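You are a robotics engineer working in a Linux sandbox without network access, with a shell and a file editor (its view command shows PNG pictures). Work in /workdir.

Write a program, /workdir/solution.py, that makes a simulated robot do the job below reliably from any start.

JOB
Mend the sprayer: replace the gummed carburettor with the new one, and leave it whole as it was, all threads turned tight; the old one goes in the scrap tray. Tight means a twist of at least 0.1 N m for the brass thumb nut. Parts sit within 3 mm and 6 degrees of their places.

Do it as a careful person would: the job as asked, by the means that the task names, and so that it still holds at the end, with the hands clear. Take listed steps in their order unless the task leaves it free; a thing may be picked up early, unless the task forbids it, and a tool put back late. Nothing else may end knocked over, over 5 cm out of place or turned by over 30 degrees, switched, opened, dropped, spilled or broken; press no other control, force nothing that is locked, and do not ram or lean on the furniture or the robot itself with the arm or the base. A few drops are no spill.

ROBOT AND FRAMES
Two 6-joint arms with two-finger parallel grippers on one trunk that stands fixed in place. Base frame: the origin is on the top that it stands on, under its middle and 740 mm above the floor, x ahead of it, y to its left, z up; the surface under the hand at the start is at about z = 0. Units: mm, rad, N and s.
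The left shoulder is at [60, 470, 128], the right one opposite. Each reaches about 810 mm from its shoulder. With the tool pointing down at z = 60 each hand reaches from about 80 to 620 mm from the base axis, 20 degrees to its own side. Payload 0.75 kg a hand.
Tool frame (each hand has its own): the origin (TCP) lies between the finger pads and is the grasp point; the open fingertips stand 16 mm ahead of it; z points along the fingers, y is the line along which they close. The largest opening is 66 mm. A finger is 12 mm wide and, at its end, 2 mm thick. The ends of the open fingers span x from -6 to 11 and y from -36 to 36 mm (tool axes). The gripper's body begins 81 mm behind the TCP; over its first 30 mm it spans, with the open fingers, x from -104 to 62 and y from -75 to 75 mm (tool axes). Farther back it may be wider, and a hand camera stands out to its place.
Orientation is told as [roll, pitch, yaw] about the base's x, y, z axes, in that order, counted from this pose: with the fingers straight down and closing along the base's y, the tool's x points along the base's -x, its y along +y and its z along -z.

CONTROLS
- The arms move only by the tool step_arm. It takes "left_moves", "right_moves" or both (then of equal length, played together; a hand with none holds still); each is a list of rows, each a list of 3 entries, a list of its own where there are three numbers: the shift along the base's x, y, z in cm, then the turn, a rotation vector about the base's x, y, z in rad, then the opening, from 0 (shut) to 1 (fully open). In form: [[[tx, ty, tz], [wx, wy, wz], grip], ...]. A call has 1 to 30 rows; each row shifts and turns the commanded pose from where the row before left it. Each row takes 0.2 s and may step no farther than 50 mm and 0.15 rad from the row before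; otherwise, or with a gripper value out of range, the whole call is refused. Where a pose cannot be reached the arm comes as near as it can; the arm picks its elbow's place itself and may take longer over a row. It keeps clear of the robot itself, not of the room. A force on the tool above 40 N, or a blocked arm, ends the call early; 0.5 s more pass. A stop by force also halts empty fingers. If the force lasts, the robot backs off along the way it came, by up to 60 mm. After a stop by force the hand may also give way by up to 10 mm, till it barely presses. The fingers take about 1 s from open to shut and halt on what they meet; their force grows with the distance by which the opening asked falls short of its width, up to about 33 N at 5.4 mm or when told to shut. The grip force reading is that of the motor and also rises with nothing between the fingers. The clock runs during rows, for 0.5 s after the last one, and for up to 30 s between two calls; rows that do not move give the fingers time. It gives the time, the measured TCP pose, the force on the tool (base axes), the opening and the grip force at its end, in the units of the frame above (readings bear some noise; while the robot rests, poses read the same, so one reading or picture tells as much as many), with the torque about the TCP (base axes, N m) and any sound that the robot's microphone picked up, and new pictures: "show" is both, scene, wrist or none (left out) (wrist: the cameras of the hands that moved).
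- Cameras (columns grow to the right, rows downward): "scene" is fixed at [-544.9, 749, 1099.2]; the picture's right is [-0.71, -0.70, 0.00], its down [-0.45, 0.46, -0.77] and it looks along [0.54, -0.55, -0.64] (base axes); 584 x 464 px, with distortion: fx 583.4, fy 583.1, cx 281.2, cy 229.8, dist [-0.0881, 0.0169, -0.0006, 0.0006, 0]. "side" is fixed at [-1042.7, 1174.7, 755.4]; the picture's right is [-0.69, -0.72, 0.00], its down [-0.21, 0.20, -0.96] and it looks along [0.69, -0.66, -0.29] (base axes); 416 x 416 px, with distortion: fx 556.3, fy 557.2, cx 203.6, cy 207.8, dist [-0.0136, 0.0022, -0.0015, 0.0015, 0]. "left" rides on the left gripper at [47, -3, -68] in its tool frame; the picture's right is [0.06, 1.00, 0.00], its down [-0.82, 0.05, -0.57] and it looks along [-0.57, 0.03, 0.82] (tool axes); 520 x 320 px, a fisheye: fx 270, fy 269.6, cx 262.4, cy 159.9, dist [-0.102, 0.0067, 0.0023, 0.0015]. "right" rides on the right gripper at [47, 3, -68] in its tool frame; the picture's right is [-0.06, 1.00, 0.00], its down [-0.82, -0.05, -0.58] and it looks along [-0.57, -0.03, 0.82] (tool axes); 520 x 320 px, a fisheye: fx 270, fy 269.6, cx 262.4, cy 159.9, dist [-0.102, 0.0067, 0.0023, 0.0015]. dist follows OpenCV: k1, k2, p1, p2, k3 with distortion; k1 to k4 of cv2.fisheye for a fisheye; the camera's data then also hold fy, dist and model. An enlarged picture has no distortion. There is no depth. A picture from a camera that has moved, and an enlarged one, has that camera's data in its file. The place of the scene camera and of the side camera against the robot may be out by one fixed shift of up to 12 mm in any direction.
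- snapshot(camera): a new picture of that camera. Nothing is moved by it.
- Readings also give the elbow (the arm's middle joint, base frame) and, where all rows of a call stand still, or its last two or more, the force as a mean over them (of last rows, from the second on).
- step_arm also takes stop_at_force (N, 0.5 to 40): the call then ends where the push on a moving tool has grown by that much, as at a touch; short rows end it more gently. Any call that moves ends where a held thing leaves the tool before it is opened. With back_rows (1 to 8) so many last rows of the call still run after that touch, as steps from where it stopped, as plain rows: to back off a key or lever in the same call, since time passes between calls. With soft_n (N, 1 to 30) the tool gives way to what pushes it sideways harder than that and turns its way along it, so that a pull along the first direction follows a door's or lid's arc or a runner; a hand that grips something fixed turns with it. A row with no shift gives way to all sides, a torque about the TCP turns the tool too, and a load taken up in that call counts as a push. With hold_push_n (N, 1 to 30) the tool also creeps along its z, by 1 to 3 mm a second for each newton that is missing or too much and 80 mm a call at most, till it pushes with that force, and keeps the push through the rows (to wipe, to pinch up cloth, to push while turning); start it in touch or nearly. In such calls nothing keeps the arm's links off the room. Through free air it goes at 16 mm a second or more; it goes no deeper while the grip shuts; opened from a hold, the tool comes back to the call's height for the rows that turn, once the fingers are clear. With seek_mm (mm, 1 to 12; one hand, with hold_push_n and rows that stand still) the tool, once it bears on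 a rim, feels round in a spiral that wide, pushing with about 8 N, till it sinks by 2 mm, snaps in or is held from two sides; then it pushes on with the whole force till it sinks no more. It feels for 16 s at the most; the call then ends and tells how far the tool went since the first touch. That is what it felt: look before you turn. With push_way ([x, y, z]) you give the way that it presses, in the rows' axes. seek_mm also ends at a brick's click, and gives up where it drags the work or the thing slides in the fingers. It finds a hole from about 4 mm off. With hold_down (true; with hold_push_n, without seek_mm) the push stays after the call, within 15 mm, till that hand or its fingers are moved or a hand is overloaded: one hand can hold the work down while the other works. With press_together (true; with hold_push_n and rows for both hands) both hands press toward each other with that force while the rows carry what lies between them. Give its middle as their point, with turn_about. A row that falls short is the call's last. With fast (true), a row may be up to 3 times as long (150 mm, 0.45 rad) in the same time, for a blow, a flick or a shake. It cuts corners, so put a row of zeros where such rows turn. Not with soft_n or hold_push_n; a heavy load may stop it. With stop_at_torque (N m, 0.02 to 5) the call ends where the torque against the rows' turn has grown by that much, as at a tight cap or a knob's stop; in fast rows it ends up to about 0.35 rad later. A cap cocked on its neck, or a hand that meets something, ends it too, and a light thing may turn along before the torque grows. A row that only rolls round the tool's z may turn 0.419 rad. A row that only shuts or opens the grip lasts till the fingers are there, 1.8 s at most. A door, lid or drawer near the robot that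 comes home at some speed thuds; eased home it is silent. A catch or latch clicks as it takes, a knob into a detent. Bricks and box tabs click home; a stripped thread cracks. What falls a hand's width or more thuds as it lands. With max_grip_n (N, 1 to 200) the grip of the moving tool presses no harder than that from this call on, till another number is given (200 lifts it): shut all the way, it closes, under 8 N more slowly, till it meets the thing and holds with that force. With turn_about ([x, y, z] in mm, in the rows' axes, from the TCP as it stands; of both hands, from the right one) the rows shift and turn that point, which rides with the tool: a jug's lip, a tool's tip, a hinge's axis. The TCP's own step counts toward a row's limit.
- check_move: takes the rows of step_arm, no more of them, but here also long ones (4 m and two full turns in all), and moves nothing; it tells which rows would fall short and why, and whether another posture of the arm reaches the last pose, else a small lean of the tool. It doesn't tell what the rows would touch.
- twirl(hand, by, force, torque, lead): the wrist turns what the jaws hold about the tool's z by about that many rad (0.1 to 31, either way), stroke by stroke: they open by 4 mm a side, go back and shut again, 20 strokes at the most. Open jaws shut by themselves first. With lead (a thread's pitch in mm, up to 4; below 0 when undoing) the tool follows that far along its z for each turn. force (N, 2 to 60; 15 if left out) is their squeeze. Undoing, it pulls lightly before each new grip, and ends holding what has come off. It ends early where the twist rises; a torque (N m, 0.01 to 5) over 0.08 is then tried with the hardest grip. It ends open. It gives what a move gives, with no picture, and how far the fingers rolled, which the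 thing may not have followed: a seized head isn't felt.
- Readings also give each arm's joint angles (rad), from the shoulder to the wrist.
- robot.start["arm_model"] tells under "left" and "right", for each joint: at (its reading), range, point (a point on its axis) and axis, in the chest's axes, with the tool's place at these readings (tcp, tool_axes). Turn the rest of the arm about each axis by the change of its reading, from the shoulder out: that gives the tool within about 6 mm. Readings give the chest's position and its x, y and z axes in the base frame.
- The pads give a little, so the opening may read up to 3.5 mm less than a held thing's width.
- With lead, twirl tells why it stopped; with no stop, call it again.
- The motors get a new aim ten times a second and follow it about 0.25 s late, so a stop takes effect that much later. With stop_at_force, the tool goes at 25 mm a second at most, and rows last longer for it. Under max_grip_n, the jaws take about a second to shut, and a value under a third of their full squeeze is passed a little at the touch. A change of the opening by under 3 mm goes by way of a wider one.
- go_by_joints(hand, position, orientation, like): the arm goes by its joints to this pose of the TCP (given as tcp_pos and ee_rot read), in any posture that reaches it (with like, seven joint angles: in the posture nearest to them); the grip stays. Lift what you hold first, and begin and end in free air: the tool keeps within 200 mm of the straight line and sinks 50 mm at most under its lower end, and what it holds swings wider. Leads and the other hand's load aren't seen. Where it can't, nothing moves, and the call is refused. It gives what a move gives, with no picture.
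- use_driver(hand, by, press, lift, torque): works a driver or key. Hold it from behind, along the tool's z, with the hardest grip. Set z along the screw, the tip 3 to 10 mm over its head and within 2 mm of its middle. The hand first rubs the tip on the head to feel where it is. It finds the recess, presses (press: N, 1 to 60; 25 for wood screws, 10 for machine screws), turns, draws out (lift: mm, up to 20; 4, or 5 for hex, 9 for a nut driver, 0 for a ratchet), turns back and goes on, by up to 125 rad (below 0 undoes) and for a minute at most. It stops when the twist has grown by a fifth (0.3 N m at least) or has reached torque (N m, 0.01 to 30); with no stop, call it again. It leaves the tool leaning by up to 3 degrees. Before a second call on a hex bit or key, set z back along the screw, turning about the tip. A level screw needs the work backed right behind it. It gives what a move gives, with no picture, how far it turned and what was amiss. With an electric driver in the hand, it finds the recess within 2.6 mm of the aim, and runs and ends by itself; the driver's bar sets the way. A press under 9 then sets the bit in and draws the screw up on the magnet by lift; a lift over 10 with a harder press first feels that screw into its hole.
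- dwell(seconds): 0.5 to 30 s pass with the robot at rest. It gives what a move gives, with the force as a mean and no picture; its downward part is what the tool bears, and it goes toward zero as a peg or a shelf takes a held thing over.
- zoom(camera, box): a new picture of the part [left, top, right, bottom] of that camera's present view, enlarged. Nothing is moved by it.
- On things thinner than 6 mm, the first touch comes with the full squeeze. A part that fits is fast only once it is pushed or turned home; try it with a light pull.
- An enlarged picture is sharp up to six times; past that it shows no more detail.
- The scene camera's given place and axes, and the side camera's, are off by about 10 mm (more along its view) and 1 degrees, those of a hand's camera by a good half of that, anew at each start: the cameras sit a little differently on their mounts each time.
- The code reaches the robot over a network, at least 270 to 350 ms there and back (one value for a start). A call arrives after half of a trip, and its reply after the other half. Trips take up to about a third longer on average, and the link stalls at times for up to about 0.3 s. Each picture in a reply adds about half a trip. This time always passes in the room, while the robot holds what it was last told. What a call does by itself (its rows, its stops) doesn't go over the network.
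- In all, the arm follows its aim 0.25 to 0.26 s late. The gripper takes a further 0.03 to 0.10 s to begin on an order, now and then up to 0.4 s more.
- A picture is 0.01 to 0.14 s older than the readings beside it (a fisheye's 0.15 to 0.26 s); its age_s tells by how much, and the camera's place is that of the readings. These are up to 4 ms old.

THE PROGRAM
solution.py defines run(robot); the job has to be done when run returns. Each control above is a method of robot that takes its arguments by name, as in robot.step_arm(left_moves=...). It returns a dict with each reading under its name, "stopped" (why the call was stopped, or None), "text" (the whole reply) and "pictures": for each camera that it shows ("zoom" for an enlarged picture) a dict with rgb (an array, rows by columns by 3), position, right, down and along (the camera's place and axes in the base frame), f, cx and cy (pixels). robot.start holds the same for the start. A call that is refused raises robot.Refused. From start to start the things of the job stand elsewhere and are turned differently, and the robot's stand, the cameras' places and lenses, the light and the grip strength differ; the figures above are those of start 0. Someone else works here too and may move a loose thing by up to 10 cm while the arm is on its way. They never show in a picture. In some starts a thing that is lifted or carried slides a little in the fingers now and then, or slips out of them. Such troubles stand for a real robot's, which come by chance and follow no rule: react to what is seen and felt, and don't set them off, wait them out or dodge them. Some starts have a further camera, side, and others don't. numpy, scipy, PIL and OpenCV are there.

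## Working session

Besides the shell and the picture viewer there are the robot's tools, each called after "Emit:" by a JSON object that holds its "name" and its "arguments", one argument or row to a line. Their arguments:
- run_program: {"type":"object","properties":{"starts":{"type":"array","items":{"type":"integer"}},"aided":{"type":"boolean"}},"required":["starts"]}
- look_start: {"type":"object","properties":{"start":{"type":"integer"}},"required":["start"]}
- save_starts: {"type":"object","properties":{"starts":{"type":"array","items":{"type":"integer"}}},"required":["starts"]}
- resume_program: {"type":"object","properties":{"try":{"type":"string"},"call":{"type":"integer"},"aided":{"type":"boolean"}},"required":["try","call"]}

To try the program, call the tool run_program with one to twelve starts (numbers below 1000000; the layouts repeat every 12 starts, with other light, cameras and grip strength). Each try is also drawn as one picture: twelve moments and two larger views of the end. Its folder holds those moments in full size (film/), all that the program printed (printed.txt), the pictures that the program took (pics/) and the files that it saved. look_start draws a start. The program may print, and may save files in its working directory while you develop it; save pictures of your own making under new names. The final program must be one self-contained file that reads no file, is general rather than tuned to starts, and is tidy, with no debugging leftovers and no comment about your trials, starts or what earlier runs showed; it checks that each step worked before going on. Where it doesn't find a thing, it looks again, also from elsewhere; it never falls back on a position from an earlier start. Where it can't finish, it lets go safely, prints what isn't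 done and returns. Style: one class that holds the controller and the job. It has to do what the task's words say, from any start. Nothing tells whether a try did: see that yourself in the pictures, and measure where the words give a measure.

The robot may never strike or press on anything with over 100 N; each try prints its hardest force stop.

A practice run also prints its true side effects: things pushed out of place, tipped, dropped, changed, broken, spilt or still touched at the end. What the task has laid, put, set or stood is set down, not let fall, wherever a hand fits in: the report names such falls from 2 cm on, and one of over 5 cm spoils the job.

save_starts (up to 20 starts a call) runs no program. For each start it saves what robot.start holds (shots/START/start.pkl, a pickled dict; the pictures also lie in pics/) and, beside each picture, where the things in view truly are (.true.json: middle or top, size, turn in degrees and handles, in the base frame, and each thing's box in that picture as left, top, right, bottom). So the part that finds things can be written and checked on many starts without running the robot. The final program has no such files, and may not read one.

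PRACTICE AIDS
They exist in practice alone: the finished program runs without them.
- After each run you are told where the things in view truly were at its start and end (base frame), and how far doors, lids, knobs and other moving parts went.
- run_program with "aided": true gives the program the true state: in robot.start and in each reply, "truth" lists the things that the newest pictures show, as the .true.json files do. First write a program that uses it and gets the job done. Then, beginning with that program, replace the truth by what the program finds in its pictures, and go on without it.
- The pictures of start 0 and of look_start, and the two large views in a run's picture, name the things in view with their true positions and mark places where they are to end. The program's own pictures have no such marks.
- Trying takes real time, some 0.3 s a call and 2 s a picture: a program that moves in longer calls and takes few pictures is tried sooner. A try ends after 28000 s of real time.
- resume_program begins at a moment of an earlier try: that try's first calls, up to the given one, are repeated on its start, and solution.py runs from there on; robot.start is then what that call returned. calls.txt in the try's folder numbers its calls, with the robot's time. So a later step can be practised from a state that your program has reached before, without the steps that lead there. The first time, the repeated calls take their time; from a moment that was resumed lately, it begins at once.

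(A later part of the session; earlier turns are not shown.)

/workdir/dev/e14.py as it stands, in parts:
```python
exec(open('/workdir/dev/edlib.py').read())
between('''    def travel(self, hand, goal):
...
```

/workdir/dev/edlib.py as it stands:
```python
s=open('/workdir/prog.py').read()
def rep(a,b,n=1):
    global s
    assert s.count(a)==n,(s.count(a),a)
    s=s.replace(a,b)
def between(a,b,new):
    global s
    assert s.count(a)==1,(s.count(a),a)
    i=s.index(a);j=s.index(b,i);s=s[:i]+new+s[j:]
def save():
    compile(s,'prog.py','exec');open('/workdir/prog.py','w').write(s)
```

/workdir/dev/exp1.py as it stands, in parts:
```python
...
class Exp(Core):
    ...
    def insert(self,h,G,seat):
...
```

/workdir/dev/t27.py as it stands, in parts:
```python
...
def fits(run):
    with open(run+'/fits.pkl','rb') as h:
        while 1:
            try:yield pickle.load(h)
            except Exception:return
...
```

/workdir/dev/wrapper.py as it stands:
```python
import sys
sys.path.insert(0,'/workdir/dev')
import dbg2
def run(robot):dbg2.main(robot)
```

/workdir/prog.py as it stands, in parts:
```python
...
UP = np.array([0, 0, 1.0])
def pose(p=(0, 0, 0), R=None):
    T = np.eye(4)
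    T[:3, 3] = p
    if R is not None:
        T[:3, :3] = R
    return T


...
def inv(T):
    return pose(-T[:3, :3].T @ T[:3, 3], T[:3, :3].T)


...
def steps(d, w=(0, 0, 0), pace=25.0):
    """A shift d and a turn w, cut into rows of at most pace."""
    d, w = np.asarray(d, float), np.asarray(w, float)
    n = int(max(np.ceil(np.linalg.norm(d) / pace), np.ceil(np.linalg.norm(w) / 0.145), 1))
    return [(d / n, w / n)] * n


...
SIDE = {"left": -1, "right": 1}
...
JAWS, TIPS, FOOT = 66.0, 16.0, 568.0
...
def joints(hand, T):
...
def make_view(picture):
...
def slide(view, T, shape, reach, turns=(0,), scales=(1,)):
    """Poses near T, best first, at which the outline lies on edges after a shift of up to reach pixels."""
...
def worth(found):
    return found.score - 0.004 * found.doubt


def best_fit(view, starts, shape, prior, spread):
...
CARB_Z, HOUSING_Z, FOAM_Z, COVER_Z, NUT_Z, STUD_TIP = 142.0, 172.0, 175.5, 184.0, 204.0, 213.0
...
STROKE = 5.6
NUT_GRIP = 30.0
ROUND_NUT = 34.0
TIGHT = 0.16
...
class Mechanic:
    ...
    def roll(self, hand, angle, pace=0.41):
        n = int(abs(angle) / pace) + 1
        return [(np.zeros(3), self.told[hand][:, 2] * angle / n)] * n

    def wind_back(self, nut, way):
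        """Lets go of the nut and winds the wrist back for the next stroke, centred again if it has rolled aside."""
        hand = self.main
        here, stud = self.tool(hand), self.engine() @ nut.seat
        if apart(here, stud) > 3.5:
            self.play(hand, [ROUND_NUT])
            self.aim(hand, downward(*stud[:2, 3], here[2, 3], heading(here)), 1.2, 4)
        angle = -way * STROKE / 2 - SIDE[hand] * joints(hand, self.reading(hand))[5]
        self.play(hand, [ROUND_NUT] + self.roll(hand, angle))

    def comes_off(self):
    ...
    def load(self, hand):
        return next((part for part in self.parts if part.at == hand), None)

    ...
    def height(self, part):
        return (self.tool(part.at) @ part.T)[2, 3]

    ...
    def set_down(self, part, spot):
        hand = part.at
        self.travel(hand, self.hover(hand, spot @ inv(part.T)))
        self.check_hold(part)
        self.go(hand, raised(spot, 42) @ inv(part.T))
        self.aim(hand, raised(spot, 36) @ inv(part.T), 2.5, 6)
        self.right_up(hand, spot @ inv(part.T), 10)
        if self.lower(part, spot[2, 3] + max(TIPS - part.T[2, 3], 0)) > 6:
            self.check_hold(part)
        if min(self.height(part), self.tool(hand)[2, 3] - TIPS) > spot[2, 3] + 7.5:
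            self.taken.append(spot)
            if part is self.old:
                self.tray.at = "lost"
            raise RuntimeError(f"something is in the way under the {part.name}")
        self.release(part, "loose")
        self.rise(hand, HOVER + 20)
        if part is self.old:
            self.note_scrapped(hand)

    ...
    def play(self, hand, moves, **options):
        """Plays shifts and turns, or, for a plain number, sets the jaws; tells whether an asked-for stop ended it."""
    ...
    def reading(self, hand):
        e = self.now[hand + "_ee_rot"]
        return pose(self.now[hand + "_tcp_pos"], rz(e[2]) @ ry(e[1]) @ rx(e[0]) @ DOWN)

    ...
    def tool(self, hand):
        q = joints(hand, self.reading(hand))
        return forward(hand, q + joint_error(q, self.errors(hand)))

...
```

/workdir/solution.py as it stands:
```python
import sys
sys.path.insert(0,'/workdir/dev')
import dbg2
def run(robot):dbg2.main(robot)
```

```bash
cd /workdir; sed -n 1260,1780p prog.py
```

```text
                bother = 0.2 * np.hypot(x, y) + 0.5 * abs(joints(hand, tool)[5] - joints(hand, self.reading(hand))[5])
                rated.append((room - bother, room, spot))
        return max(rated, key=lambda r: r[0])[1:]

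    def free_spot(self, part, taker=None):
        """A bare piece of the bench with room to put the held part down, and for the taker to pick it up."""
        hand = part.at
        boxes, held = self.obstacles(), placed(part.T, part.boxes)
        xy = ground(self.engine()[:2, 3], 435, 5)
        other = plan(self.overview, "other", xy, 0)
        size = 2 * int(max(np.linalg.norm(skin(b)[:, :2], axis=1).max() for b in part.boxes) / 5) + 5
        bare, foreign, around = (cv2.blur(np.float32(cells), (n, n), borderType=cv2.BORDER_CONSTANT)[::3, ::3].ravel()
                                 for cells, n in ((other < 0, size), (other > 0.5, size), (other > 0.5, size + 16)))
        xy = xy[::3, ::3].reshape(-1, 2)
        cost = 0.6 * np.linalg.norm(xy - self.engine()[:2, 3], axis=1) + 400 * (1 - bare) + 1500 * around
        cost += 1e4 * ((bare < 0.5) | (foreign > 0.06) | (xy[:, 0] < 2.5 * size - 40))
        for h in {hand, taker or hand}:
            reach = np.linalg.norm(xy - shoulder(h)[:2], axis=1)
            cost += abs(reach - np.clip(reach, 260, 400)) + 1e4 * ((reach > 580) | (reach < 180))
        near = [(thing.T, 115 if thing is self.tray else 70)
                for thing in self.things[:-1] if thing.at in ("loose", "lost")]
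        for T, least in near + [(T, 70) for T in self.taken]:
            gap = np.linalg.norm(xy - T[:2, 3], axis=1) - least
            cost += np.maximum(50 - gap, 0) * 2 + 1e4 * (gap < 0)
        here = joints(hand, self.reading(hand))[5]
        best = (0.0, None)
        for tried, i in enumerate(np.argsort(cost)[:(cost < 1e4).sum()]):
            if tried >= 120 and best[0] > 0.5 * ROOM:
                break
            spots = [level(*xy[i], 0, turn) for turn in angles(12)]
            for spot in sorted(spots, key=lambda S: abs(joints(hand, S @ inv(part.T))[5] - here)):
                room = self.shaft(hand, spot @ inv(part.T), boxes, self.hold[hand].jaws, held)
                if taker and room > best[0]:
                    room = min(room, self.best_grasp(taker, part, spot, serving=True)[0])
                if room > best[0]:
                    best = (room, spot)
                if room >= (ROOM if taker else 2.5 * ROOM):
                    return spot
        if best[1] is None:
            raise RuntimeError(f"there is no free place for the {part.name}")
        return best[1]

    def way(self, hand, start, goal, cruise, turn, bow):
        """Tool poses that go up to the cruising height, across in an arc that bows sideways, and down to the goal."""
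        leans = [rotvec(rz(-heading(T)) @ T[:3, :3] @ DOWN) for T in (start, goal)]
        d = goal[:3, 3] - start[:3, 3]
        aside = bow * unit(np.array([-d[1], d[0], 0]))
        poses = [start]
        for s in np.linspace(0, 1, int(max((np.linalg.norm(d) + 2 * abs(bow)) / 27, abs(turn) / 0.135)) + 2):
            lean = Rotation.from_rotvec(leans[0] * (1 - s) + leans[1] * s).as_matrix()
            T = pose(start[:3, 3] + s * d + np.sin(np.pi * s) * aside, rz(heading(start) + s * turn) @ lean @ DOWN)
            low = raised(T, min(start[2, 3], goal[2, 3], 110) - T[2, 3])
            poses.append(self.ceiling(hand, low, max(T[2, 3], cruise)))
        return poses + [goal]

    def route(self, hand, start, goal):
        """The lowest way from start to goal that leaves room for the hand and its load, or None."""
        part = self.load(hand)
        boxes, held = self.obstacles(), placed(part.T, part.boxes) if part else ()
        opening = max(self.opening(hand), self.grip[hand] * JAWS)
        first, last = self.rooms(hand, [start, goal], boxes, opening, held)
        if last < -15:
            return None
        a, b = joints(hand, start), joints(hand, goal)
        turn = SIDE[hand] * (b[0] - a[0] - b[5] + a[5])
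        turn += wrap(heading(goal) - heading(start) - turn)
        best = (-999.0, None)
        for bow, cruise in product((0, 60, -60, 130, -130), (0, 150, 210, 280, 330)):
            poses = self.way(hand, start, goal, cruise, turn, bow)
            rooms = self.rooms(hand, poses, boxes, opening, held)
            if rooms.min() > min(first, last, 5) - 3 and all(self.reaches(hand, T) for T in poses[2:-1]):
                needs = [min(1.3 * ROOM, first + 0.2 * apart(T, start), last + 0.2 * apart(T, goal)) for T in poses]
                best = max(best, ((rooms - needs).min(), poses), key=lambda r: r[0])
                if best[0] > -3:
                    break
        return best[1]

    def drawn_in(self, hand, T):
        """T, moved up and along the arm to where the wrist can turn freely."""
        xy = shoulder(hand)[:2] + 380 * unit(T[:2, 3] - shoulder(hand)[:2])
        return self.ceiling(hand, pose((*xy, HOVER), T[:3, :3]), 300)

    def travel(self, hand, goal):
        """Takes the hand to the goal, with the other hand out of the way."""
        if apart(self.tool(OTHER[hand]), self.home(OTHER[hand])) > 40:
            self.rest(OTHER[hand])
        self.follow(hand, goal)

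    def follow(self, hand, goal):
        """Goes to the goal directly, or else with the arm drawn in between."""
        start = self.tool(hand)
        for stops in ([start, goal], [start, self.drawn_in(hand, start), self.drawn_in(hand, goal), goal]):
            legs = [self.route(hand, A, B) for A, B in zip(stops, stops[1:])]
            if all(legs):
                break
        else:
            raise RuntimeError("there is no free way for the hand")
        read = [self.as_read(hand, T) for leg in legs for T in leg]
        self.play(hand, [step for A, B in zip(read, read[1:]) if np.linalg.norm(A - B) > 1e-3
                         for step in steps(*between(A, B), pace=32)])

    @staticmethod
    def home(hand):
        return downward(300, -410 * SIDE[hand], 325)

    def rest(self, hand):
        self.follow(hand, self.home(hand))

    # ------------------------------------------------------------ moving

    def play(self, hand, moves, **options):
        """Plays shifts and turns, or, for a plain number, sets the jaws; tells whether an asked-for stop ended it."""
        for i in range(0, len(moves), 30):
            rows, told = [], self.told[hand]
            for move in moves[i:i + 30]:
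                if np.isscalar(move):
                    self.grip[hand], move = move / JAWS, np.zeros((2, 3))
                rows.append([(move[0] / 10).tolist(), move[1].tolist(), float(self.grip[hand])])
                told = Rotation.from_rotvec(move[1]).as_matrix() @ told
            self.now = self.robot.step_arm(**{hand + "_moves": rows}, **options)
            stopped = self.now["stopped"]
            if "out of reach" in self.now["text"]:
                stopped, self.slack = "the arm cannot follow", self.slack + SLACK / 2
            felt = bool(stopped) and "stop_at_force" in options and "changed by" in stopped
            self.told[hand] = told if felt or not stopped else self.reading(hand)[:3, :3]
            if felt or (stopped and "stop_at_torque" in options and "torque" in stopped):
                return True
            if stopped and "upper arm" in stopped:
                self.edge[hand] = overhang(joints(hand, self.tool(hand))) - 15
            if stopped:
                raise RuntimeError(stopped)
        return False

    def gap(self, hand, T):
        return between(self.reading(hand), self.as_read(hand, self.eased(hand, T)))

    def go(self, hand, T):
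        self.play(hand, steps(*self.gap(hand, T), pace=18))

    def rise(self, hand, z, pace=25):
        here = self.tool(hand)
        lift, turn = between(here, self.ceiling(hand, here, z))
        if lift[2] > 3:
            self.play(hand, steps(lift, turn, pace))

    def right_up(self, hand, T, height):
        """Takes out, on the way down to that height over T, any lean that the tool needs higher up."""
        if np.linalg.norm(between(self.tool(hand), T)[1]) > 0.06:
            self.play(hand, steps(*self.gap(hand, raised(T, height)), pace=3), stop_at_force=12)

    def aim(self, hand, T, within, height=3):
        """Brings the tool to T from above, so that the joints' friction is the same as on the way down that follows."""
        for k in range(8):
            d, w = self.gap(hand, T)
            near = np.linalg.norm(d[:2]) < within + 0.05 * k and abs(d[2]) < height
            if k and near and np.linalg.norm(w) < 0.015 * (1 + within):
                return
            gain = 1.0 if k < 2 else 0.8
            self.play(hand, steps(gain * d + 10 * UP, gain * w, 12) + steps(-10 * UP, pace=2.5))

    def line_up(self, hand, T, within):
        """Brings the tool just over T, where its load meets a stud, in two stages so that it does not dip that far."""
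        self.go(hand, raised(T, 20))
        self.aim(hand, raised(T, 8), within, 4)

    # ------------------------------------------------------------ where the hands are

    def reading(self, hand):
        e = self.now[hand + "_ee_rot"]
        return pose(self.now[hand + "_tcp_pos"], rz(e[2]) @ ry(e[1]) @ rx(e[0]) @ DOWN)

    def opening(self, hand):
        return self.now[hand + "_opening"]

    def errors(self, hand, belief=None):
        belief = self.belief if belief is None else belief
        return belief[:15] if hand == "left" else belief[15:30]

    def tool(self, hand):
        q = joints(hand, self.reading(hand))
        return forward(hand, q + joint_error(q, self.errors(hand)))

    def as_read(self, hand, T):
        true = q = joints(hand, T)
        for _ in range(3):
            q = true - joint_error(q, self.errors(hand))
        return forward(hand, q)

    def eye(self, hand, belief=None):
        return twist(self.errors(hand, belief)[9:]) @ self.mount[hand]

    def camera(self, view, belief=None):
        q = view.joints + joint_error(view.joints, self.errors(view.hand, belief))
        return forward(view.hand, q) @ self.eye(view.hand, belief)

    def engine(self, z=0.0, belief=None):
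        x, y, yaw = (self.belief if belief is None else belief)[30:]
        return level(x, y, z, yaw)

    # ------------------------------------------------------------ seeing

    def find_mount(self, hand, picture):
        """Finds where the hand's camera sits from how it sees the fingers; tells how well they match."""
        view = make_view(picture)
        given = inv(self.reading(hand)) @ view.pose
        shape = finger_shape(self.opening(hand))
        P, D = shape[0].lines[::2, :3], shape[0].lines[::2, 3:]
        _, n = edge_pixels(view, inv(given), P, D)
        s = np.arange(-15, 15.1, 1.5)
        shifts = np.stack(np.meshgrid(s, s, s), -1).reshape(-1, 3)
        grey = cv2.GaussianBlur(view.tone[..., 2], (0, 0), 1.3)
        uv = project(view, carry(inv(given), P - shifts[:, None]))
        score = np.tanh(abs(sample(grey, uv + 2.5 * n) - sample(grey, uv - 2.5 * n)) * 1.5).mean(1)
        fits = []
        for _ in range(4):
            shift = shifts[score.argmax()]
            score[np.linalg.norm(shifts - shift, axis=1) < 3] = 0
            T = inv(pose(shift) @ given)
            fits.append(fit(view, T, shape, T, sigmas(5, 5, 5, 0.02, 0.02, 0.02)))
        best = max(fits, key=lambda f: f.score)
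        self.mount[hand] = inv(best.T)
        return best.score

    def paint(self, camera, view):
        """Gives the view its colours; the bench has the commonest tint between the two arms' feet."""
        uv, seen = lookup(view, ground((120, 0), 400, 8)[:, 32:68], 0)
        tints = sample(view.tone, uv)[seen]
        counts = np.histogram2d(tints[:, 0], tints[:, 1], 120, [[-1.2, 1.2]] * 2)[0]
        self.tints[camera] = self.tints.get(camera, 0) + cv2.GaussianBlur(counts, (0, 0), 1.5)
        view.colours = colours(view, np.array(divmod(self.tints[camera].argmax(), 120)) * 0.02 - 1.19)
        return view

    def look(self, hand, load=True):
        """A new picture of that hand's camera, blind where the fingers and their load are."""
        view = make_view(self.robot.snapshot(camera=hand)["pictures"][hand])
        view.hand, view.joints = hand, joints(hand, self.reading(hand))
        view.pose = self.camera(view)
        view.blind = finger_mask(view, self.eye(hand), self.opening(hand))
        rows, columns = np.indices(view.blind.shape)
        view.blind |= np.hypot(columns - view.c[0], rows - view.c[1]) > 0.93 * view.f[0]
        part = self.load(hand)
        if part and load:
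            view.blind |= covered(view, placed(self.tool(hand) @ part.T, part.boxes))
        return self.paint(hand, view)

    def unmasked(self, views, but=None, floor=0.0):
        """The views by the newest belief, blind where they show a known thing other than that one."""
        views = [SimpleNamespace(**{**vars(view), "pose": self.camera(view)}) for view in views]
        for view in views:
            view.blind = view.blind | covered(view, self.obstacles(but, floor))
        return views

    def vacant(self, thing, T):
        """Whether T is neither the place of the thing's twin nor one where it was looked for in vain."""
        twins = [place for other, place in self.others(thing) if other.kind == thing.kind]
        return all(apart(T, place) > 16 for place in self.mistaken + twins if abs(place[2, 3] - T[2, 3]) < 10)

    def sightings(self, thing, views, near, radius, least, floor=0.0):
        """Poses, best first, at which the colours of a loose thing score that much at least."""
        cell = 8 if thing is self.leaflet else 4 if thing is self.tray else 2.5
        views = self.unmasked(views, thing, floor)
        pattern = thing.pattern[:1] if floor > HOVER else thing.pattern
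        for T, score in search(views, pattern, near[:2, 3], radius, cell, thing.turns, floor):
            if score > least and self.vacant(thing, T):
                flipped = thing.kind == "shell" and abs(wrap(yaw_of(T) - yaw_of(near))) > np.pi / 2
                yield T @ level(0, 0, 0, np.pi * flipped)

    def find(self, thing, views, near, radius, least=0.3):
        T = next(self.sightings(thing, views, near, radius, least), None)
        thing.at, thing.T = ("lost", near) if T is None else ("loose", T)
        return T is not None

    def stays(self, tray, view):
        """Whether as much of the tray as the view shows is where it was; if not, it counts as lost."""
        views, xy = self.unmasked([view], tray), tray.T[:2, 3]
        there = search(views, tray.pattern, xy, 13, 4, yaw_of(tray.T) + np.array([-0.13, 0, 0.13]))[0][1]
        if there < max(0.8 * search(views, tray.pattern, xy, 130, 4, tray.turns)[0][1], 0.08):
            tray.at = "lost"
        return tray.at == "loose"

    def locate(self, view, shape, where, play):
        """Finds shape near where(belief), learns the arm's errors from it and returns its pose, or None.

        Along and about the axes in which the thing has play, it tells nothing about the arm.
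        """
        def expected(belief):
            return inv(self.camera(view, belief)) @ where(belief)

        T0 = expected(self.belief)
        J = np.array([untwist(inv(T0) @ expected(self.belief + e)) for e in np.eye(33) * 1e-5]).T / 1e-5
        spread = J @ self.spread @ J.T + sigmas(0.4, 0.4, 0.6, 0.006, 0.006, 0.006)
        prior = spread + sigmas(*play)
        depth = np.linalg.norm(T0[:3, 3])
        reach = np.clip(2.5 * np.sqrt(prior[0, 0] + prior[1, 1]) * view.f[0] / depth, 8, 40)
        turn, near = np.sqrt(prior[5, 5]), np.sqrt(prior[2, 2]) / depth
        turns = np.linspace(-2, 2, 2 * min(int(turn / 0.04), 4) + 1) * turn if turn > 0.04 else [0]
        scales = 1 + np.array([-1, 0, 1]) * near if near > 0.03 else [1]
        starts = [T0] + slide(view, T0, shape, int(reach), turns, scales)[:3]
        best = best_fit(view, starts, shape, T0, prior)
        if best.score < 0.55:
            return None
        spread = spread + sigmas(*25 * play)
        weight = np.linalg.inv(spread + np.linalg.inv(best.information + np.eye(6) * 1e-6))
        self.belief = self.belief + self.spread @ J.T @ np.linalg.solve(spread, untwist(inv(T0) @ best.T))
        self.spread = self.spread - self.spread @ J.T @ weight @ J @ self.spread
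        return self.camera(view) @ best.T

    def measure(self, part, view):
        """Finds the exact place of a loose part; one that has fallen may lie aslant."""
        aslant = (part.fallen or part.T[2, 3] > HOVER) and part.kind != "nut"
        T = self.locate(view, part.shape, lambda _: part.T, ASLANT if aslant else LEVEL)
        if T is not None:
            part.T = T if aslant else self.lying(part, T)
        return T is not None

    def size_up(self, part, view):
        """Notes which way up a part rests, from the form whose outline fits best; tells whether it fits well."""
        small = part.kind == "nut"
        reach, play = (14, (4, 4, 1.5, 0.015, 0.015, 0.2)) if small else (24, ASLANT)
        fits = [(settle(view, part.T @ stance, form["shape"], reach, play), form)
                for form in part.forms for stance in form["stances"]]
        found, form = max(fits, key=lambda f: worth(f[0]))
        T = view.pose @ found.T
        if found.score < 0.7 or not self.vacant(part, T):
            return False
        vars(part).update(UPTURNED if form is UPRIGHT and shows_bore(view, found.T) else form)
        part.T = self.lying(part, T) if small else T
        return True

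    def recognise(self, part, view, near):
        """Whether a loose part shows near that place, by its colours and then by its outline."""
        floor = near[2, 3]
        unsure = part.kind == "nut" or (part.fallen and part.kind == "shell")
        guesses = [near] if floor + part.height > 60 else []
        sightings = self.sightings(part, [view], near, 45 if floor > HOVER else 130, 0.2, floor)
        for T in guesses + [self.lying(part, T) for T in sightings]:
            part.T = T
            if (not unsure or self.size_up(part, view)) and self.measure(part, view):
                part.at = "loose"
                return True
        part.at, part.T = "lost", near
        return False

    def inspect(self, hand, view=None):
        """Checks that the engine's top holds the parts that it should, and notes again where it is."""
        top = self.top()
        seen = self.stack()[-1:] + [nut for nut in self.nuts if nut.at == "engine"]
        shape = [solid for part in seen for solid in moved(part.shape, part.seat)] or FLANGE
        if seen and seen[0] is self.foam:
            shape = moved(HOUSING, self.housing.seat)
        studs = [prism(hole, top, STUD_TIP - 1.2, "top side", step=1.2) for hole in holes(2.5)]
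        shape = moved(shape + studs, level(0, 0, -top))
        self.spread[30:, 30:] += sigmas(0.3, 0.3, 0.003)
        return self.locate(view or self.look(hand), shape, lambda belief: self.engine(top, belief), FIXED) is not None

    def sits(self, part, within=2):
        """Whether the part is seen that close over its seat."""
        view = self.look(self.main)
        seat = inv(view.pose) @ self.engine() @ part.seat
        spread = sigmas(0.7, 0.7, within, 0.01, 0.01, 0.01)
        best = best_fit(view, [seat @ level(0, 0, z) for z in np.arange(0, within, 3)], part.shape, seat, spread)
        return best.score > 0.5 and abs((inv(seat) @ best.T)[2, 3]) < within

    def confirms(self, check):
        """Whether check() holds, seen from here or else with the wrist rolled aside."""
        if check():
            return True
        hand = self.main
        turn = np.copysign(1.0, -SIDE[hand] * joints(hand, self.reading(hand))[5])
        self.play(hand, self.roll(hand, turn))
        seen = check()
        self.play(hand, self.roll(hand, -turn))
        return seen

    def look_around(self, hand, place):
        """Six pictures in a circle, from over a place."""
        views = []
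        out = place[:2, 3] - shoulder(hand)[:2]
        turns = np.linspace(-2.6, 2.6, 6) * (1 if joints(hand, self.reading(hand))[5] * SIDE[hand] > 0 else -1)
        self.travel(hand, downward(*place[:3, 3], np.arctan2(out[1], out[0]) + turns[0]))
        views.append(self.look(hand))
        for turn in np.diff(turns):
            self.play(hand, self.roll(hand, -turn))
            views.append(self.look(hand))
        return views

    def lookout(self, hand, T, short=0.0):
        """A pose high over T, or as near to that as the hand gets, between the arms' feet and clear of the post."""
        out = np.array([max(T[0, 3], 90), np.clip(T[1, 3], -445, 445)]) - shoulder(hand)[:2]
        xy = shoulder(hand)[:2] + unit(out) * np.clip(np.linalg.norm(out) - short, 310, 435)
        return downward(*xy, 315, np.arctan2(out[1], out[0]))

    def find_engine(self, hand, guess):
        self.travel(hand, self.lookout(hand, guess, 50))
        view = self.look(hand)
        for T, score in search([view], ENGINE_TOP, guess[:2, 3], 130, 2.5, angles(24, np.pi)):
            if self.main is None:
                self.belief[30:] = *T[:2, 3], yaw_of(T)
                self.spread[30:, 30:] = sigmas(25, 25, 0.15)
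            if score > 0.35 and self.inspect(hand, view):
                self.glimpses[hand] = view
                return True
        return False

    def guesses(self):
        """Places where the engine may stand: by the fixed cameras, then by the hands' own."""
        middle = np.array([200.0, 0.0])
        views = [self.paint(camera, make_view(picture))
                 for camera, picture in self.robot.start["pictures"].items() if camera not in SIDE]
        found = [search([view], ENGINE_FAR, middle, 400, 6, angles(24))[0] for view in views]
        yield from (T for T, _ in sorted(found, key=lambda f: -f[1]))
        for hand in SIDE:
            for view in self.look_around(hand, self.lookout(hand, level(*middle, 0))):
                T, score = search([view], ENGINE_TOP, middle, 300, 2.5, angles(24, np.pi))[0]
                if score > 0.35:
                    yield T

    def survey(self):
        """Finds the engine with both hands' cameras, then looks round the bench from above it."""
        if self.main is None:
            for hand in SIDE:
                self.find_mount(hand, self.robot.start["pictures"][hand])
            for guess in self.guesses():
                if self.find_engine("left" if guess[1, 3] < 0 else "right", guess):
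                    break
            else:
                raise RuntimeError("the engine is not found")
            self.main = "left" if self.engine()[1, 3] > 0 else "right"
        if not self.find_engine(self.main, self.engine()):
            raise RuntimeError("the engine is not seen again")
        views = self.look_around(self.main, self.lookout(self.main, self.engine()))
        for view in views:
            self.inspect(self.main, view)
        for view in views:
            view.pose = self.camera(view)
        self.belief[32] = yaw_of(search(views, COWL, self.engine()[:2, 3], 6, 3, self.belief[32] + angles(2))[0][0])
        views += self.glimpses.values()
        for thing in (self.leaflet, self.tray, self.new):
            self.find(thing, views, self.engine(), 450)
        self.overview = self.unmasked(views)
        for hand in SIDE:
            self.find_edge(hand)
        for thing in (self.tray, self.new):
            if thing.at == "lost":
                self.seek(thing)

    def find_edge(self, hand):
        """Notes how far the bench goes on beyond that arm's foot."""
        ys = np.arange(FOOT, 665, 6)
        xy = np.stack(np.meshgrid(np.arange(170, 330, 8.0), -SIDE[hand] * ys), -1)
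        bare = plan(self.overview, "other", xy, 0).mean(1) < -0.3
        self.edge[hand] = ys[max(np.cumprod(bare).sum() - 7, 0)]

    def on_engine(self, part):
        """Looks whether a part that was lost near the engine has come down on it: on its seat, or loose on top."""
        if apart(part.T, self.engine()) > 110 or any(other.seat[2, 3] >= part.seat[2, 3] for other in self.stack()):
            return False
        hand, last = self.main, part.T
        self.grip[hand] = 1.0
        self.travel(hand, self.wound(self.engine(270), 0))
        part.at = "engine"
        if self.inspect(hand) and self.sits(part, THREAD + 2 if part.kind == "nut" else 2):
            return True
        part.at = "lost"
        if not self.confirms(lambda: self.on_top(part, self.look(hand))):
            part.at, part.T = "lost", last
        return part.at != "lost"

    def on_top(self, part, view):
        if part.kind == "nut":
            return self.recognise(part, view, self.engine(self.top()))
        heights = np.arange(STUD_TIP - part.hollow, part.seat[2, 3], -6)
        best = max((settle(view, self.engine(z) @ pose(R=rx(tilt)), part.shape, 40, 2 * ASLANT)
                    for z in heights for tilt in np.linspace(-0.4, 0.4, 5)), key=worth)
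        part.at, part.T = "loose", view.pose @ best.T
        return best.score > 0.7

    def part_with_foam(self):
        """A fall can throw the foam out of the housing, so from then on each is handled on its own, foam first."""
        self.foam.at, self.foam.T, self.foam.fallen = "lost", self.housing.T, True
        self.housing.forms, self.spilt = [EMPTY_HOUSING], True

    def seek(self, thing):
        """Looks for a lost thing: on the engine, round its last place, then all over the bench."""
        vars(thing).update(*thing.forms[:1])
        if thing is not self.tray and self.on_engine(thing):
            return
        if thing is self.housing and thing.fallen and self.foam.at == "housing":
            return self.part_with_foam()
        nearer = min(SIDE, key=lambda h: np.linalg.norm(thing.T[:2, 3] - shoulder(h)[:2]))
        rounds = []
        for hand, place, radius in ((nearer, thing.T, 200), (self.main, self.engine(), 450),
                                    (OTHER[self.main], self.engine(), 450)):
            rounds.append(self.look_around(hand, self.lookout(hand, place)))
            if self.find(thing, rounds[-1], thing.T, radius):
                return
        if thing.kind != "nut" or not any(self.find(thing, views, thing.T, 450, 0.25) for views in rounds):
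            self.mistaken.clear()
            raise RuntimeError(f"the {thing.name} is not found")


def run(robot):
    Mechanic(robot).work()
```

```bash
cd /workdir; grep -n "^def steps" -A8 prog.py; grep -n "^def make_view" -A22 prog.py; grep -n "^def best_fit" -B6 -A22 prog.py; grep -n "^def make_nut" -B22 -A16 prog.py; ls runs/051_start508; grep -n "in the way\|held" runs/051_start508/trace.txt runs/051_start508/printed.txt | head -60; nproc
```

```text
81:def steps(d, w=(0, 0, 0), pace=25.0):
82-    """A shift d and a turn w, cut into rows of at most pace."""
83-    d, w = np.asarray(d, float), np.asarray(w, float)
84-    n = int(max(np.ceil(np.linalg.norm(d) / pace), np.ceil(np.linalg.norm(w) / 0.145), 1))
85-    return [(d / n, w / n)] * n
86-
87-
88-def between(A, B):
89-    return B[:3, 3] - A[:3, 3], rotvec(B[:3, :3] @ A[:3, :3].T)
156:def make_view(picture):
157-    axes = np.array([picture["right"], picture["down"], picture["along"]]).T
158-    rgb = np.ascontiguousarray(picture["rgb"])
159-    soft = cv2.GaussianBlur(np.sqrt(rgb.astype(np.float32) + 8) * 16, (0, 0), 0.8)
160-    r, g, b = np.moveaxis(np.log(cv2.GaussianBlur(rgb.astype(np.float32), (0, 0), 0.8) + 10), 2, 0)
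161-    return SimpleNamespace(
162-        tone=np.dstack([r - g, b - g, (r + g + b) / 3]),
163-        rgb=rgb, gx=cv2.Sobel(soft, cv2.CV_32F, 1, 0) / 8, gy=cv2.Sobel(soft, cv2.CV_32F, 0, 1) / 8,
164-        f=np.array([picture["f"], picture.get("fy", picture["f"])]),
165-        c=np.array([picture["cx"], picture["cy"]]), dist=picture.get("dist"),
166-        fisheye=picture.get("model") == "fisheye", blind=np.zeros(rgb.shape[:2], bool),
167-        pose=pose(picture["position"], Rotation.from_matrix(axes).as_matrix()))
168-
169-
170-def project(view, P):
171-    k = view.dist
172-    if view.fisheye:
173-        r = np.hypot(P[..., 0], P[..., 1]) + 1e-9
174-        t = np.arctan2(r, P[..., 2])
175-        u = t * t
176-        xy = P[..., :2] * (t * (1 + u * (k[0] + u * (k[1] + u * (k[2] + u * k[3])))) / r)[..., None]
177-    else:
178-        xy = P[..., :2] / np.maximum(P[..., 2:], 1e-3)
342-
343-
344-def worth(found):
345-    return found.score - 0.004 * found.doubt
346-
347-
348:def best_fit(view, starts, shape, prior, spread):
349-    best = max((fit(view, T, shape, prior, spread) for T in starts), key=worth)
350-    if shape[0].play:
351-        fits = []
352-        for d in ground((0, 0), shape[0].play, shape[0].play / 2).reshape(-1, 2):
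353-            fits.append(fit(view, best.T, moved(shape[:1], level(*d, 0)) + shape[1:], prior, spread, (4, 2, 2)))
354-            fits[-1].doubt += 4 * d @ d
355-        best = max(fits, key=worth)
356-    return best
357-
358-
359-def settle(view, T, shape, reach, play):
360-    """The fit of shape from a rough guess T in the base frame."""
361-    T = inv(view.pose) @ T
362-    return fit(view, slide(view, T, shape, reach)[0], shape, T, sigmas(*play))
363-
364-
365-def sigmas(*s):
366-    return np.diag(np.square(s))
367-
368-
369-# Straight edges of one finger that the hand's camera sees, from the middle of its gripping face.
370-FINGER_EDGES = np.array([[[7.6, 0.0, 16.0], [-0.4, 0.0, 16.0]], [[-1.4, 0.04, 14.01], [-25.06, 6.45, -52.76]],
594-    to_side, to_upright = pose((-9.3, 0, 6), ry(np.pi / 2)), pose((-9, 0, 9.3), ry(np.pi / 2))
595-    upright = dict(shape=NUT, turns=[0.0], stances=[pose()], height=15,
596-                   grasps=grasps(18.3, 4, angles(12), handy=True, back=1) + grasps(18.3, 5, angles(12), (0.4, -0.4)))
597-    side = dict(shape=moved(NUT_WITH_COLLAR, inv(to_side)), turns=angles(24), height=19,
598-                stances=[level(0, 0, 0, turn) for turn in angles(24)],
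599-                grasps=tipping(18.3, (0, 0, 9), [0], upright, to_upright) + grasps(18.3, 5, angles(2), (0, 0.4, -0.4)))
600-    upturned = dict(upright, shape=moved(NUT, level(0, 0, -3)),
601-                    grasps=tipping(18.3, (0, 0, 9), angles(12), side, to_side)
602-                    + grasps(18.3, 4, angles(12), (0, 0.4, -0.4)))
603-    return upright, side, upturned
604-
605-
606-UPRIGHT, ON_SIDE, UPTURNED = nut_forms()
607-
608-
609-def shows_bore(view, T):
610-    """Whether a nut that stands at T in the camera's frame has its dark bore on top."""
611-    rings = [carry(T, trace(circle(r), 15, 1)[None, :, :3]) for r in (5.5, 1.2)]
612-    face, bore = (np.median(sample(view.tone[..., 2], project(view, ring))) for ring in rings)
613-    return face - bore > 0.5
614-
615-
616:def make_nut(x):
617-    return SimpleNamespace(
618-        name="thumb nut", kind="nut", at="engine", seat=level(x, 0, NUT_Z), boxes=[box(-3, 3, -3, 3, 7, 8, 7)],
619-        pattern=[("brass", 14, circle(9.5), 8, 1), ("part", 10, circle(11), 10, 1)],
620-        fallen=False, forms=[UPRIGHT, ON_SIDE], **UPRIGHT)
621-
622-
623-def flat_form(shape, height, width, tips, pattern):
624-    """A part of the air filter that lies flat, or leans on something; tips is how high the fingers end."""
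625-    return dict(shape=shape, height=height, pattern=pattern, boxes=[box(-33, 33, -23, 23, 5, height - 5, 5)],
626-                stances=[level(0, 0, 0, turn) for turn in (0, 0.07, -0.07)]
627-                + [pose((0, 0, 8), rz(a) @ rx(0.2) @ rz(-a)) for a in angles(4)],
628-                grasps=grasps(width, tips, angles(2), handy=True)
629-                + grasps(width, tips + 2.5, angles(2), (0, 0.3, -0.3, 0.55, -0.55), (0, 18, -18)))
630-
631-
632-def make_shell(name, at, seat, hollow, forms):
calls.txt
ck0.pkl
ck1.pkl
ck10.pkl
ck11.pkl
ck2.pkl
ck3.pkl
ck4.pkl
ck5.pkl
ck6.pkl
ck7.pkl
ck8.pkl
ck9.pkl
film
film.png
fits
fits.pkl
log.pkl
pics
printed.txt
solution.py
trace.txt
runs/051_start508/trace.txt:68:      held [-2.8 -0.1 16.1] [0.  0.3 0. ]
runs/051_start508/trace.txt:71:      held [ 0.9  0.  20.1] [ 0.   2.3 -0. ]
runs/051_start508/trace.txt:121:      held [ 0.  0. 18.] [0. 0. 0.]
runs/051_start508/trace.txt:127:      held [ 0.  0. 18.] [0. 0. 0.]
runs/051_start508/trace.txt:134:      held [ 5.5  0.  20.7] [ 0.   0.2 -0. ]
runs/051_start508/trace.txt:140:      held [ 6.3 -0.1 21.5] [ 0.   0.6 -0.1]
runs/051_start508/trace.txt:147:      held [ 6.3 -0.  21.6] [ 0.1  0.6 -0.1]
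runs/051_start508/trace.txt:153:      held [ 6.1 -0.  21.9] [ 0.1  0.9 -0.1]
runs/051_start508/trace.txt:160:      held [ 6.3 -0.  21.8] [ 0.1  0.6 -0.1]
runs/051_start508/trace.txt:166:      held [ 6.3  0.  22. ] [ 0.1  0.7 -0.1]
runs/051_start508/trace.txt:174:      held [ 6.2  0.  21.9] [ 0.1  0.6 -0.1]
runs/051_start508/trace.txt:190:      held [-0.5 -0.1 20.5] [  0.2  -0.2 120.3]
runs/051_start508/trace.txt:193:      held [-0.6 -0.1 21. ] [  0.9  -0.8 120.3]
runs/051_start508/trace.txt:212:      held [ 1.9 -0.  19.4] [   0.6    0.4 -179.5]
runs/051_start508/trace.txt:215:      held [ 2.  -0.  19.3] [   0.7    0.4 -179.5]
runs/051_start508/trace.txt:234:      held [ 2.8  0.  17.3] [   0.6   -0.1 -179.6]
runs/051_start508/trace.txt:237:      held [ 3.  -0.  17.1] [   0.6   -0.4 -179.7]
runs/051_start508/trace.txt:258:      held [ 2.3 -0.2 26. ] [ 0.6 -0.4 90.5]
runs/051_start508/trace.txt:264:      held [ 1.7 -0.1 26.6] [ 0.1 -0.2 90.5]
runs/051_start508/trace.txt:288:      held [-1.1 -0.  24.6] [-21.9   0.2  89.9]
runs/051_start508/trace.txt:291:      held [-1.   0.  24.6] [-21.7   0.2  89.8]
runs/051_start508/trace.txt:302:      held [-0.8 -0.  24.7] [-21.    0.2  89.9]
runs/051_start508/trace.txt:323:      held [ 2.6  0.  16.3] [  0.1  -0.4 179.8]
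runs/051_start508/trace.txt:326:      held [ 2.5  0.  20.6] [  0.2  -0.8 180. ]
runs/051_start508/trace.txt:333:      held [ 2.6  0.  20.8] [  0.3  -2.7 179.9]
runs/051_start508/trace.txt:353:      held [ 4.1 -0.  18.4] [  0.4   0.5 179.8]
runs/051_start508/trace.txt:356:      held [ 4.   0.  18.3] [  0.7   0.4 179.8]
runs/051_start508/trace.txt:367:      held [ 4.1  0.1 18.2] [  0.9  -0.6 179.7]
runs/051_start508/trace.txt:386:      held [ 0.4 -0.1 17.8] [-0.7 -0.1 60.4]
runs/051_start508/trace.txt:389:      held [ 0.7 -0.  17.3] [-1.1 -0.4 60.4]
runs/051_start508/trace.txt:466:      held [ 0.4 -0.1 20.3] [  0.7  -0.7 119.8]
runs/051_start508/trace.txt:469:      held [ 0.3 -0.1 20.8] [  1.5  -1.2 119.8]
runs/051_start508/printed.txt:2:Trying to take off the second nut: something is in the way under the thumb nut
runs/051_start508/printed.txt:3:Trying to take off the second nut: something is in the way under the thumb nut
runs/051_start508/printed.txt:4:Trying to take off the second nut: something is in the way under the thumb nut
2
```

```bash
cd /workdir; cat > dev/t46.py <<'EOF'
import sys,glob,pickle;sys.path.insert(0,'/workdir/dev');sys.path.insert(0,'/workdir')
import prog,numpy as np
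from prog import *
np.set_printoptions(precision=1,suppress=True,linewidth=200)
def recs(f):
    with open(f,'rb') as h:
        while True:
            try:yield pickle.load(h)
            except EOFError:return
n=ch=0
for run in sorted(sum([glob.glob('/workdir/runs/'+p) for p in sys.argv[1:]],[])):
    try:
        ck=pickle.load(open(run+'/ck2.pkl','rb'))
    except Exception as e: continue
    for r in recs(run+'/fits.pkl'):
        if r['tag']!='check_hold' or 'nut' not in r['job']:continue
        v=make_view(dict(right=[1,0,0],down=[0,1,0],along=[0,0,1],position=[0,0,0],rgb=r['rgb'],f=r['f'][0],fy=r['f'][1],cx=r['c'][0],cy=r['c'][1],dist=r['dist'],model='fisheye'))
        v.blind=np.unpackbits(r['blind'])[:v.blind.size].reshape(v.blind.shape).astype(bool)
        out=[]
        for sunk in (0,5,10):
            e=r['prior']@pose((0,0,-sunk))
            f=best_fit(v,[e]+slide(v,e,r['shape'],24),r['shape'],e,r['spread'])
            out.append((worth(f)-0.004*sunk,f.score,(inv(r['prior'])@f.T)[:3,3]))
        b=max(range(3),key=lambda i:out[i][0]);n+=1
        if np.linalg.norm(out[b][2]-out[0][2])>1.5 or out[0][1]<0.6:
            ch+=1;print(run[-12:],r['n'],r['job'][:12],' | '.join('%.2f %.2f %s'%o for o in out),'->',b,flush=True)
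print(n,ch)
EOF
time python dev/t46.py '051_*' '049_*' '048_*'
```

```text
048_start400 58 tighten the  0.95 0.96 [-0.1 -0.  -1.6] | 0.98 1.00 [-1.9  0.1 -3.9] | 0.90 0.96 [-3.9  0.1 -6.8] -> 1
048_start401 12 take off the 0.70 0.70 [-0.6 -0.  -0.5] | 0.93 0.96 [ 2.6 -0.1 -4.5] | 0.94 1.00 [ 4.6 -0.1 -7.1] -> 2
048_start401 46 tighten the  0.92 0.92 [-0.  -0.1  0.2] | 0.93 0.96 [ 1.5  2.6 -3.7] | 0.90 0.96 [ 2.5  4.3 -6.2] -> 1
048_start401 53 tighten the  0.91 0.91 [ 0. -0.  0.] | 0.97 1.00 [-1.5 -2.6 -3.7] | 0.94 1.00 [-2.6 -4.3 -6.2] -> 1
048_start403 49 tighten the  0.92 0.92 [-0.   0.4 -0.8] | 0.94 0.96 [ 0.1  2.2 -3.2] | 0.73 0.79 [-0.   4.5 -6.7] -> 1
048_start404 60 tighten the  0.87 0.88 [-0.   0.1  0.6] | 0.89 0.92 [-0.1  3.1 -2.7] | 0.77 0.85 [-0.1  5.5 -5.4] -> 1
048_start405 15 take off the 0.96 0.96 [-0.3  0.   0.8] | 0.97 1.00 [ 2.9  0.  -3.2] | 0.77 0.84 [ 5.1  0.  -6.1] -> 1
048_start406 11 take off the 0.96 0.96 [-0.   0.  -1.5] | 0.98 1.00 [ 1.8  0.  -3.9] | 0.94 1.00 [ 3.8  0.  -6.5] -> 1
048_start406 57 tighten the  0.87 0.88 [ 1.1 -0.  -0.5] | 0.94 0.96 [ 2.9 -0.  -3.5] | 0.79 0.85 [ 4.8  0.  -7.2] -> 1
048_start407 53 tighten the  0.96 0.96 [ 0.1  0.  -0.2] | 0.97 1.00 [-1.6  0.  -2.7] | 0.86 0.92 [-4.5 -0.1 -6.9] -> 1
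048_start408 11 take off the 0.43 0.45 [-5.4  0.  -2. ] | 0.87 0.91 [-3.9  0.  -9. ] | 0.91 0.96 [ -2.3  -0.  -11.7] -> 2
048_start408 28 take off the 0.96 0.96 [-0.6 -0.  -1.2] | 0.98 1.00 [ 1.2  0.  -5. ] | 0.76 0.81 [ 2.9  0.  -7.6] -> 1
048_start410 12 take off the 0.84 0.84 [ 0.  -0.1  0.1] | 0.86 0.88 [ 2.4  0.  -3.5] | 0.77 0.83 [ 4.8  0.  -6.8] -> 1
048_start411 46 tighten the  0.72 0.72 [ 0.3 -0.2 -0.2] | 0.83 0.85 [ 2.1 -1.1 -2.9] | 0.42 0.48 [ 3.9 -2.3 -6.9] -> 1
049_start412 57 tighten the  0.96 0.96 [-0.3 -0.  -1.2] | 0.98 1.00 [-2.2 -0.1 -4.1] | 0.91 0.96 [-4.3 -0.  -6.9] -> 1
049_start413 53 tighten the  0.96 0.96 [-0.  0.  0.] | 0.97 1.00 [-1.5 -2.6 -3.6] | 0.90 0.96 [-2.5 -4.3 -5.8] -> 1
049_start414 55 tighten the  0.96 0.96 [-0.1 -0.   0.1] | 0.97 1.00 [ 1.6  1.  -2. ] | 0.69 0.76 [ 4.7  2.8 -6.2] -> 1
049_start415 58 tighten the  0.96 0.96 [-0.2 -0.  -0.8] | 0.97 1.00 [-2.3  0.1 -3.1] | 0.64 0.70 [-4.6  0.  -6.2] -> 1
049_start416 69 tighten the  0.92 0.92 [-0.   0.   0.1] | 0.94 0.96 [ 0.  -2.8 -3.3] | 0.86 0.93 [ 0.1 -4.8 -5.8] -> 1
049_start416 75 tighten the  0.96 0.96 [ 0.  -0.3  0.4] | 0.97 1.00 [-0.1  2.8 -3.3] | 0.86 0.93 [ 0.  5. -6.] -> 1
049_start417 12 take off the 0.87 0.88 [ 0.  -0.  -0.5] | 0.94 0.96 [ 2.1 -0.1 -2.8] | 0.71 0.78 [ 4.3  0.  -5.7] -> 1
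049_start417 45 tighten the  0.78 0.79 [-1.6  2.8 -3.5] | 0.97 1.00 [-0.1  0.2 -7.4] | 0.92 0.96 [ 0.8 -1.4 -9.7] -> 1
049_start418 64 tighten the  0.75 0.75 [ 0.4  0.3 -0.3] | 0.89 0.92 [ 2.   1.1 -3.2] | 0.67 0.73 [ 3.5  2.1 -7.2] -> 1
049_start420 12 take off the 0.88 0.88 [ 0.3 -0.  -1.2] | 0.97 1.00 [ 2.3  0.1 -3.5] | 0.86 0.93 [ 4.5  0.  -6.2] -> 1
049_start420 60 tighten the  0.96 0.96 [-0.   0.1 -1. ] | 0.98 1.00 [ 0.   2.  -3.2] | 0.83 0.89 [ 0.   4.  -5.9] -> 1
049_start421 15 take off the 0.92 0.92 [ 0.2 -0.  -0.2] | 0.93 0.96 [ 2.1  0.  -2.7] | 0.72 0.79 [ 4.7  0.  -6.3] -> 1
049_start422 12 take off the 0.58 0.58 [-0.3  0.1 -0.2] | 0.97 1.00 [ 2.8  0.1 -4. ] | 0.94 1.00 [ 4.8  0.1 -6.4] -> 1
049_start422 61 tighten the  0.67 0.67 [ 0.7  1.  -0. ] | 0.78 0.81 [ 1.5  2.6 -3.7] | 0.71 0.77 [ 2.6  4.4 -6.9] -> 1
049_start423 14 take off the 0.78 0.78 [1.5 0.  1.7] | 0.80 0.84 [ 4.   0.  -1.7] | 0.40 0.44 [ 0.5  0.  -9.8] -> 1
049_start423 45 tighten the  0.96 0.96 [ 0.2  0.1 -0.2] | 0.97 1.00 [-2.1 -1.3 -4. ] | 0.83 0.89 [-3.8 -2.2 -6.7] -> 1
051_start502 14 take off the 0.83 0.83 [-0.3 -0.  -0.4] | 0.86 0.88 [ 1.6  0.1 -4.3] | 0.79 0.85 [ 3.3  0.  -7.1] -> 1
051_start502 58 tighten the  0.87 0.88 [ 0.8  0.5 -0.3] | 0.90 0.93 [ 2.4  1.3 -3.4] | 0.76 0.81 [ 3.8  2.2 -7.8] -> 1
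051_start505 60 tighten the  0.91 0.91 [-0.   0.   0.2] | 0.93 0.96 [ 1.3  2.4 -3.2] | 0.82 0.88 [ 2.4  4.3 -6.2] -> 1
051_start508 12 take off the 0.86 0.88 [-3.7  0.  -4. ] | 0.98 1.00 [-1.5 -0.1 -7. ] | 0.89 0.93 [ 0.4 -0.1 -9.5] -> 1
051_start508 14 take off the 0.38 0.40 [-4.8  0.  -2.3] | 0.61 0.65 [-4.7  0.  -8.6] | 0.74 0.78 [ -2.6  -0.  -11.8] -> 2
051_start508 15 take off the 0.45 0.48 [-5.5  0.  -2.7] | 0.92 0.96 [-3.7 -0.  -7.8] | 0.91 0.96 [ -1.9  -0.1 -10.4] -> 1
051_start508 16 take off the 0.81 0.81 [-0.7 -0.1 -0.9] | 0.80 0.83 [ 1.4 -0.  -4.2] | 0.94 1.00 [ 4.4 -0.1 -8.5] -> 2
051_start508 17 take off the 0.57 0.57 [-0.  -0.  -0.1] | 0.52 0.54 [-0.2  0.1 -5.2] | 0.94 1.00 [ 5.2 -0.1 -7.9] -> 2
051_start508 18 take off the 0.86 0.86 [ 0.3 -0.  -0.2] | 0.80 0.83 [ 2.4 -0.  -3.4] | 0.94 1.00 [ 5.3 -0.  -7.6] -> 2
051_start508 19 take off the 0.62 0.62 [-0.2 -0.   0. ] | 0.50 0.52 [ 2.5 -0.1 -3.8] | 0.94 1.00 [ 5.2 -0.1 -7.8] -> 2
051_start508 20 take off the 0.52 0.52 [-0.   0.  -0.1] | 0.63 0.65 [ 2.4  0.  -3.7] | 0.77 0.83 [ 4.9 -0.  -7.4] -> 2
051_start508 21 take off the 0.57 0.57 [0.1 0.  0. ] | 0.67 0.70 [ 2.8 -0.  -3.9] | 0.90 0.96 [ 5.2 -0.1 -7.4] -> 2
247 42
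real	0m54.108s
user	0m51.022s
sys	0m1.148s
```

```bash
cd /workdir; python - <<'EOF'
exec(open('/workdir/dev/edlib.py').read())
rep("ROUND_NUT = 34.0","ROUND_NUT = 30.0")
rep('''        """Lets go of the nut and winds the wrist back for the next stroke, centred again if it has rolled aside."""
''','''        """Lets go of the nut and winds the wrist back for the next stroke, centred and with the tips over the cover."""
''')
rep('''        angle = -way * STROKE / 2 - SIDE[hand] * joints(hand, self.reading(hand))[5]
        self.play(hand, [ROUND_NUT] + self.roll(hand, angle))
''','''        sag = max(NUT_Z + TIPS + 5 - self.tool(hand)[2, 3], 0)
        angle = -way * STROKE / 2 - SIDE[hand] * joints(hand, self.reading(hand))[5]
        self.play(hand, [ROUND_NUT] + steps(sag * UP) + self.roll(hand, angle))
''')
rep('''        self.play(hand, [ROUND_NUT])
        return firm == 3
''','''        self.play(hand, [ROUND_NUT + 6])
        return firm == 3
''')
rep('''        if min(self.height(part), self.tool(hand)[2, 3] - TIPS) > spot[2, 3] + 7.5:
''','''        unseen_slide = 14 if part.kind == "nut" else 7.5
        if min(self.height(part), self.tool(hand)[2, 3] - TIPS) > spot[2, 3] + unseen_slide:
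''')
save()
EOF
awk 'length>120{print FILENAME": "FNR": "length}' prog.py; diff prog.py dev/prog_v12.py; diff solution.py dev/wrapper.py && echo wrapper; cat /tmp/wz.py; cat /tmp/wb.py
```

```text
697c697
< ROUND_NUT = 30.0
---
> ROUND_NUT = 34.0
874c874
<         """Lets go of the nut and winds the wrist back for the next stroke, centred and with the tips over the cover."""
---
>         """Lets go of the nut and winds the wrist back for the next stroke, centred again if it has rolled aside."""
880d879
<         sag = max(NUT_Z + TIPS + 5 - self.tool(hand)[2, 3], 0)
882c881
<         self.play(hand, [ROUND_NUT] + steps(sag * UP) + self.roll(hand, angle))
---
>         self.play(hand, [ROUND_NUT] + self.roll(hand, angle))
958c957
<         self.play(hand, [ROUND_NUT + 6])
---
>         self.play(hand, [ROUND_NUT])
1150,1151c1149
<         unseen_slide = 14 if part.kind == "nut" else 7.5
<         if min(self.height(part), self.tool(hand)[2, 3] - TIPS) > spot[2, 3] + unseen_slide:
---
>         if min(self.height(part), self.tool(hand)[2, 3] - TIPS) > spot[2, 3] + 7.5:
wrapper
import glob,re,numpy as np
rows=[]
for f in sorted(glob.glob('/workdir/runs/0*/trace.txt')):
    if int(f.split('/')[3][:3])<43:continue
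    job='';prev=None;k=0
    for l in open(f):
        if l.startswith('=='):job=l[3:].split(' calls')[0];k=0
        if not re.match(r'\s*\d+ t=',l):continue
        P=np.array(re.search(r'\[([^\]]*)\]',l).group(1).split(),float)
        if ' wind_back n=1' in l and int(re.search(r'n=(\d+)',l).group(1))>3:
            rows.append((job.startswith('tighten'),k,prev[2],P[2],f.split('/')[3]));k+=1
        prev=P
for t in(False,True):
    for k in range(8):
        a=np.array([r[2:4] for r in rows if r[0]==t and r[1]==k])
        if len(a):print('in ' if t else 'out',k,len(a),'before',np.percentile(a[:,0],[0,5,50,95,100]).round(1),'after',np.percentile(a[:,1],[0,5,50,95,100]).round(1))
import glob,re,numpy as np
ev=[];n=0;runs=0
for f in sorted(glob.glob('/workdir/runs/0*/trace.txt')):
    if int(f.split('/')[3][:3])<29:continue
    L=[l for l in open(f) if re.match(r'\s*\d+ t=',l)]
    runs+=1
    P=lambda l:np.array(re.search(r'\[([^\]]*)\]',l).group(1).split(),float)
    for i,l in enumerate(L):
        if ' wind_back n=1' in l and int(re.search(r'n=(\d+)',l).group(1))>3 and i+1<len(L):
            n+=1
            d=np.linalg.norm((P(l)-P(L[i-1]))[:2]);mz=float(re.search(r'Mz (\S+)',l).group(1));g=float(re.search(r' g (\S+)',l).group(1))
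            ev.append((d,mz,g,f.split('/')[3],l.split()[0],L[i-1].split()[3]))
d=np.array([e[0] for e in ev]);print(runs,n,np.percentile(d,[50,90,99,99.9]))
for e in sorted(ev,reverse=True)[:25]:print('%.1f'%e[0],e[1:])
```

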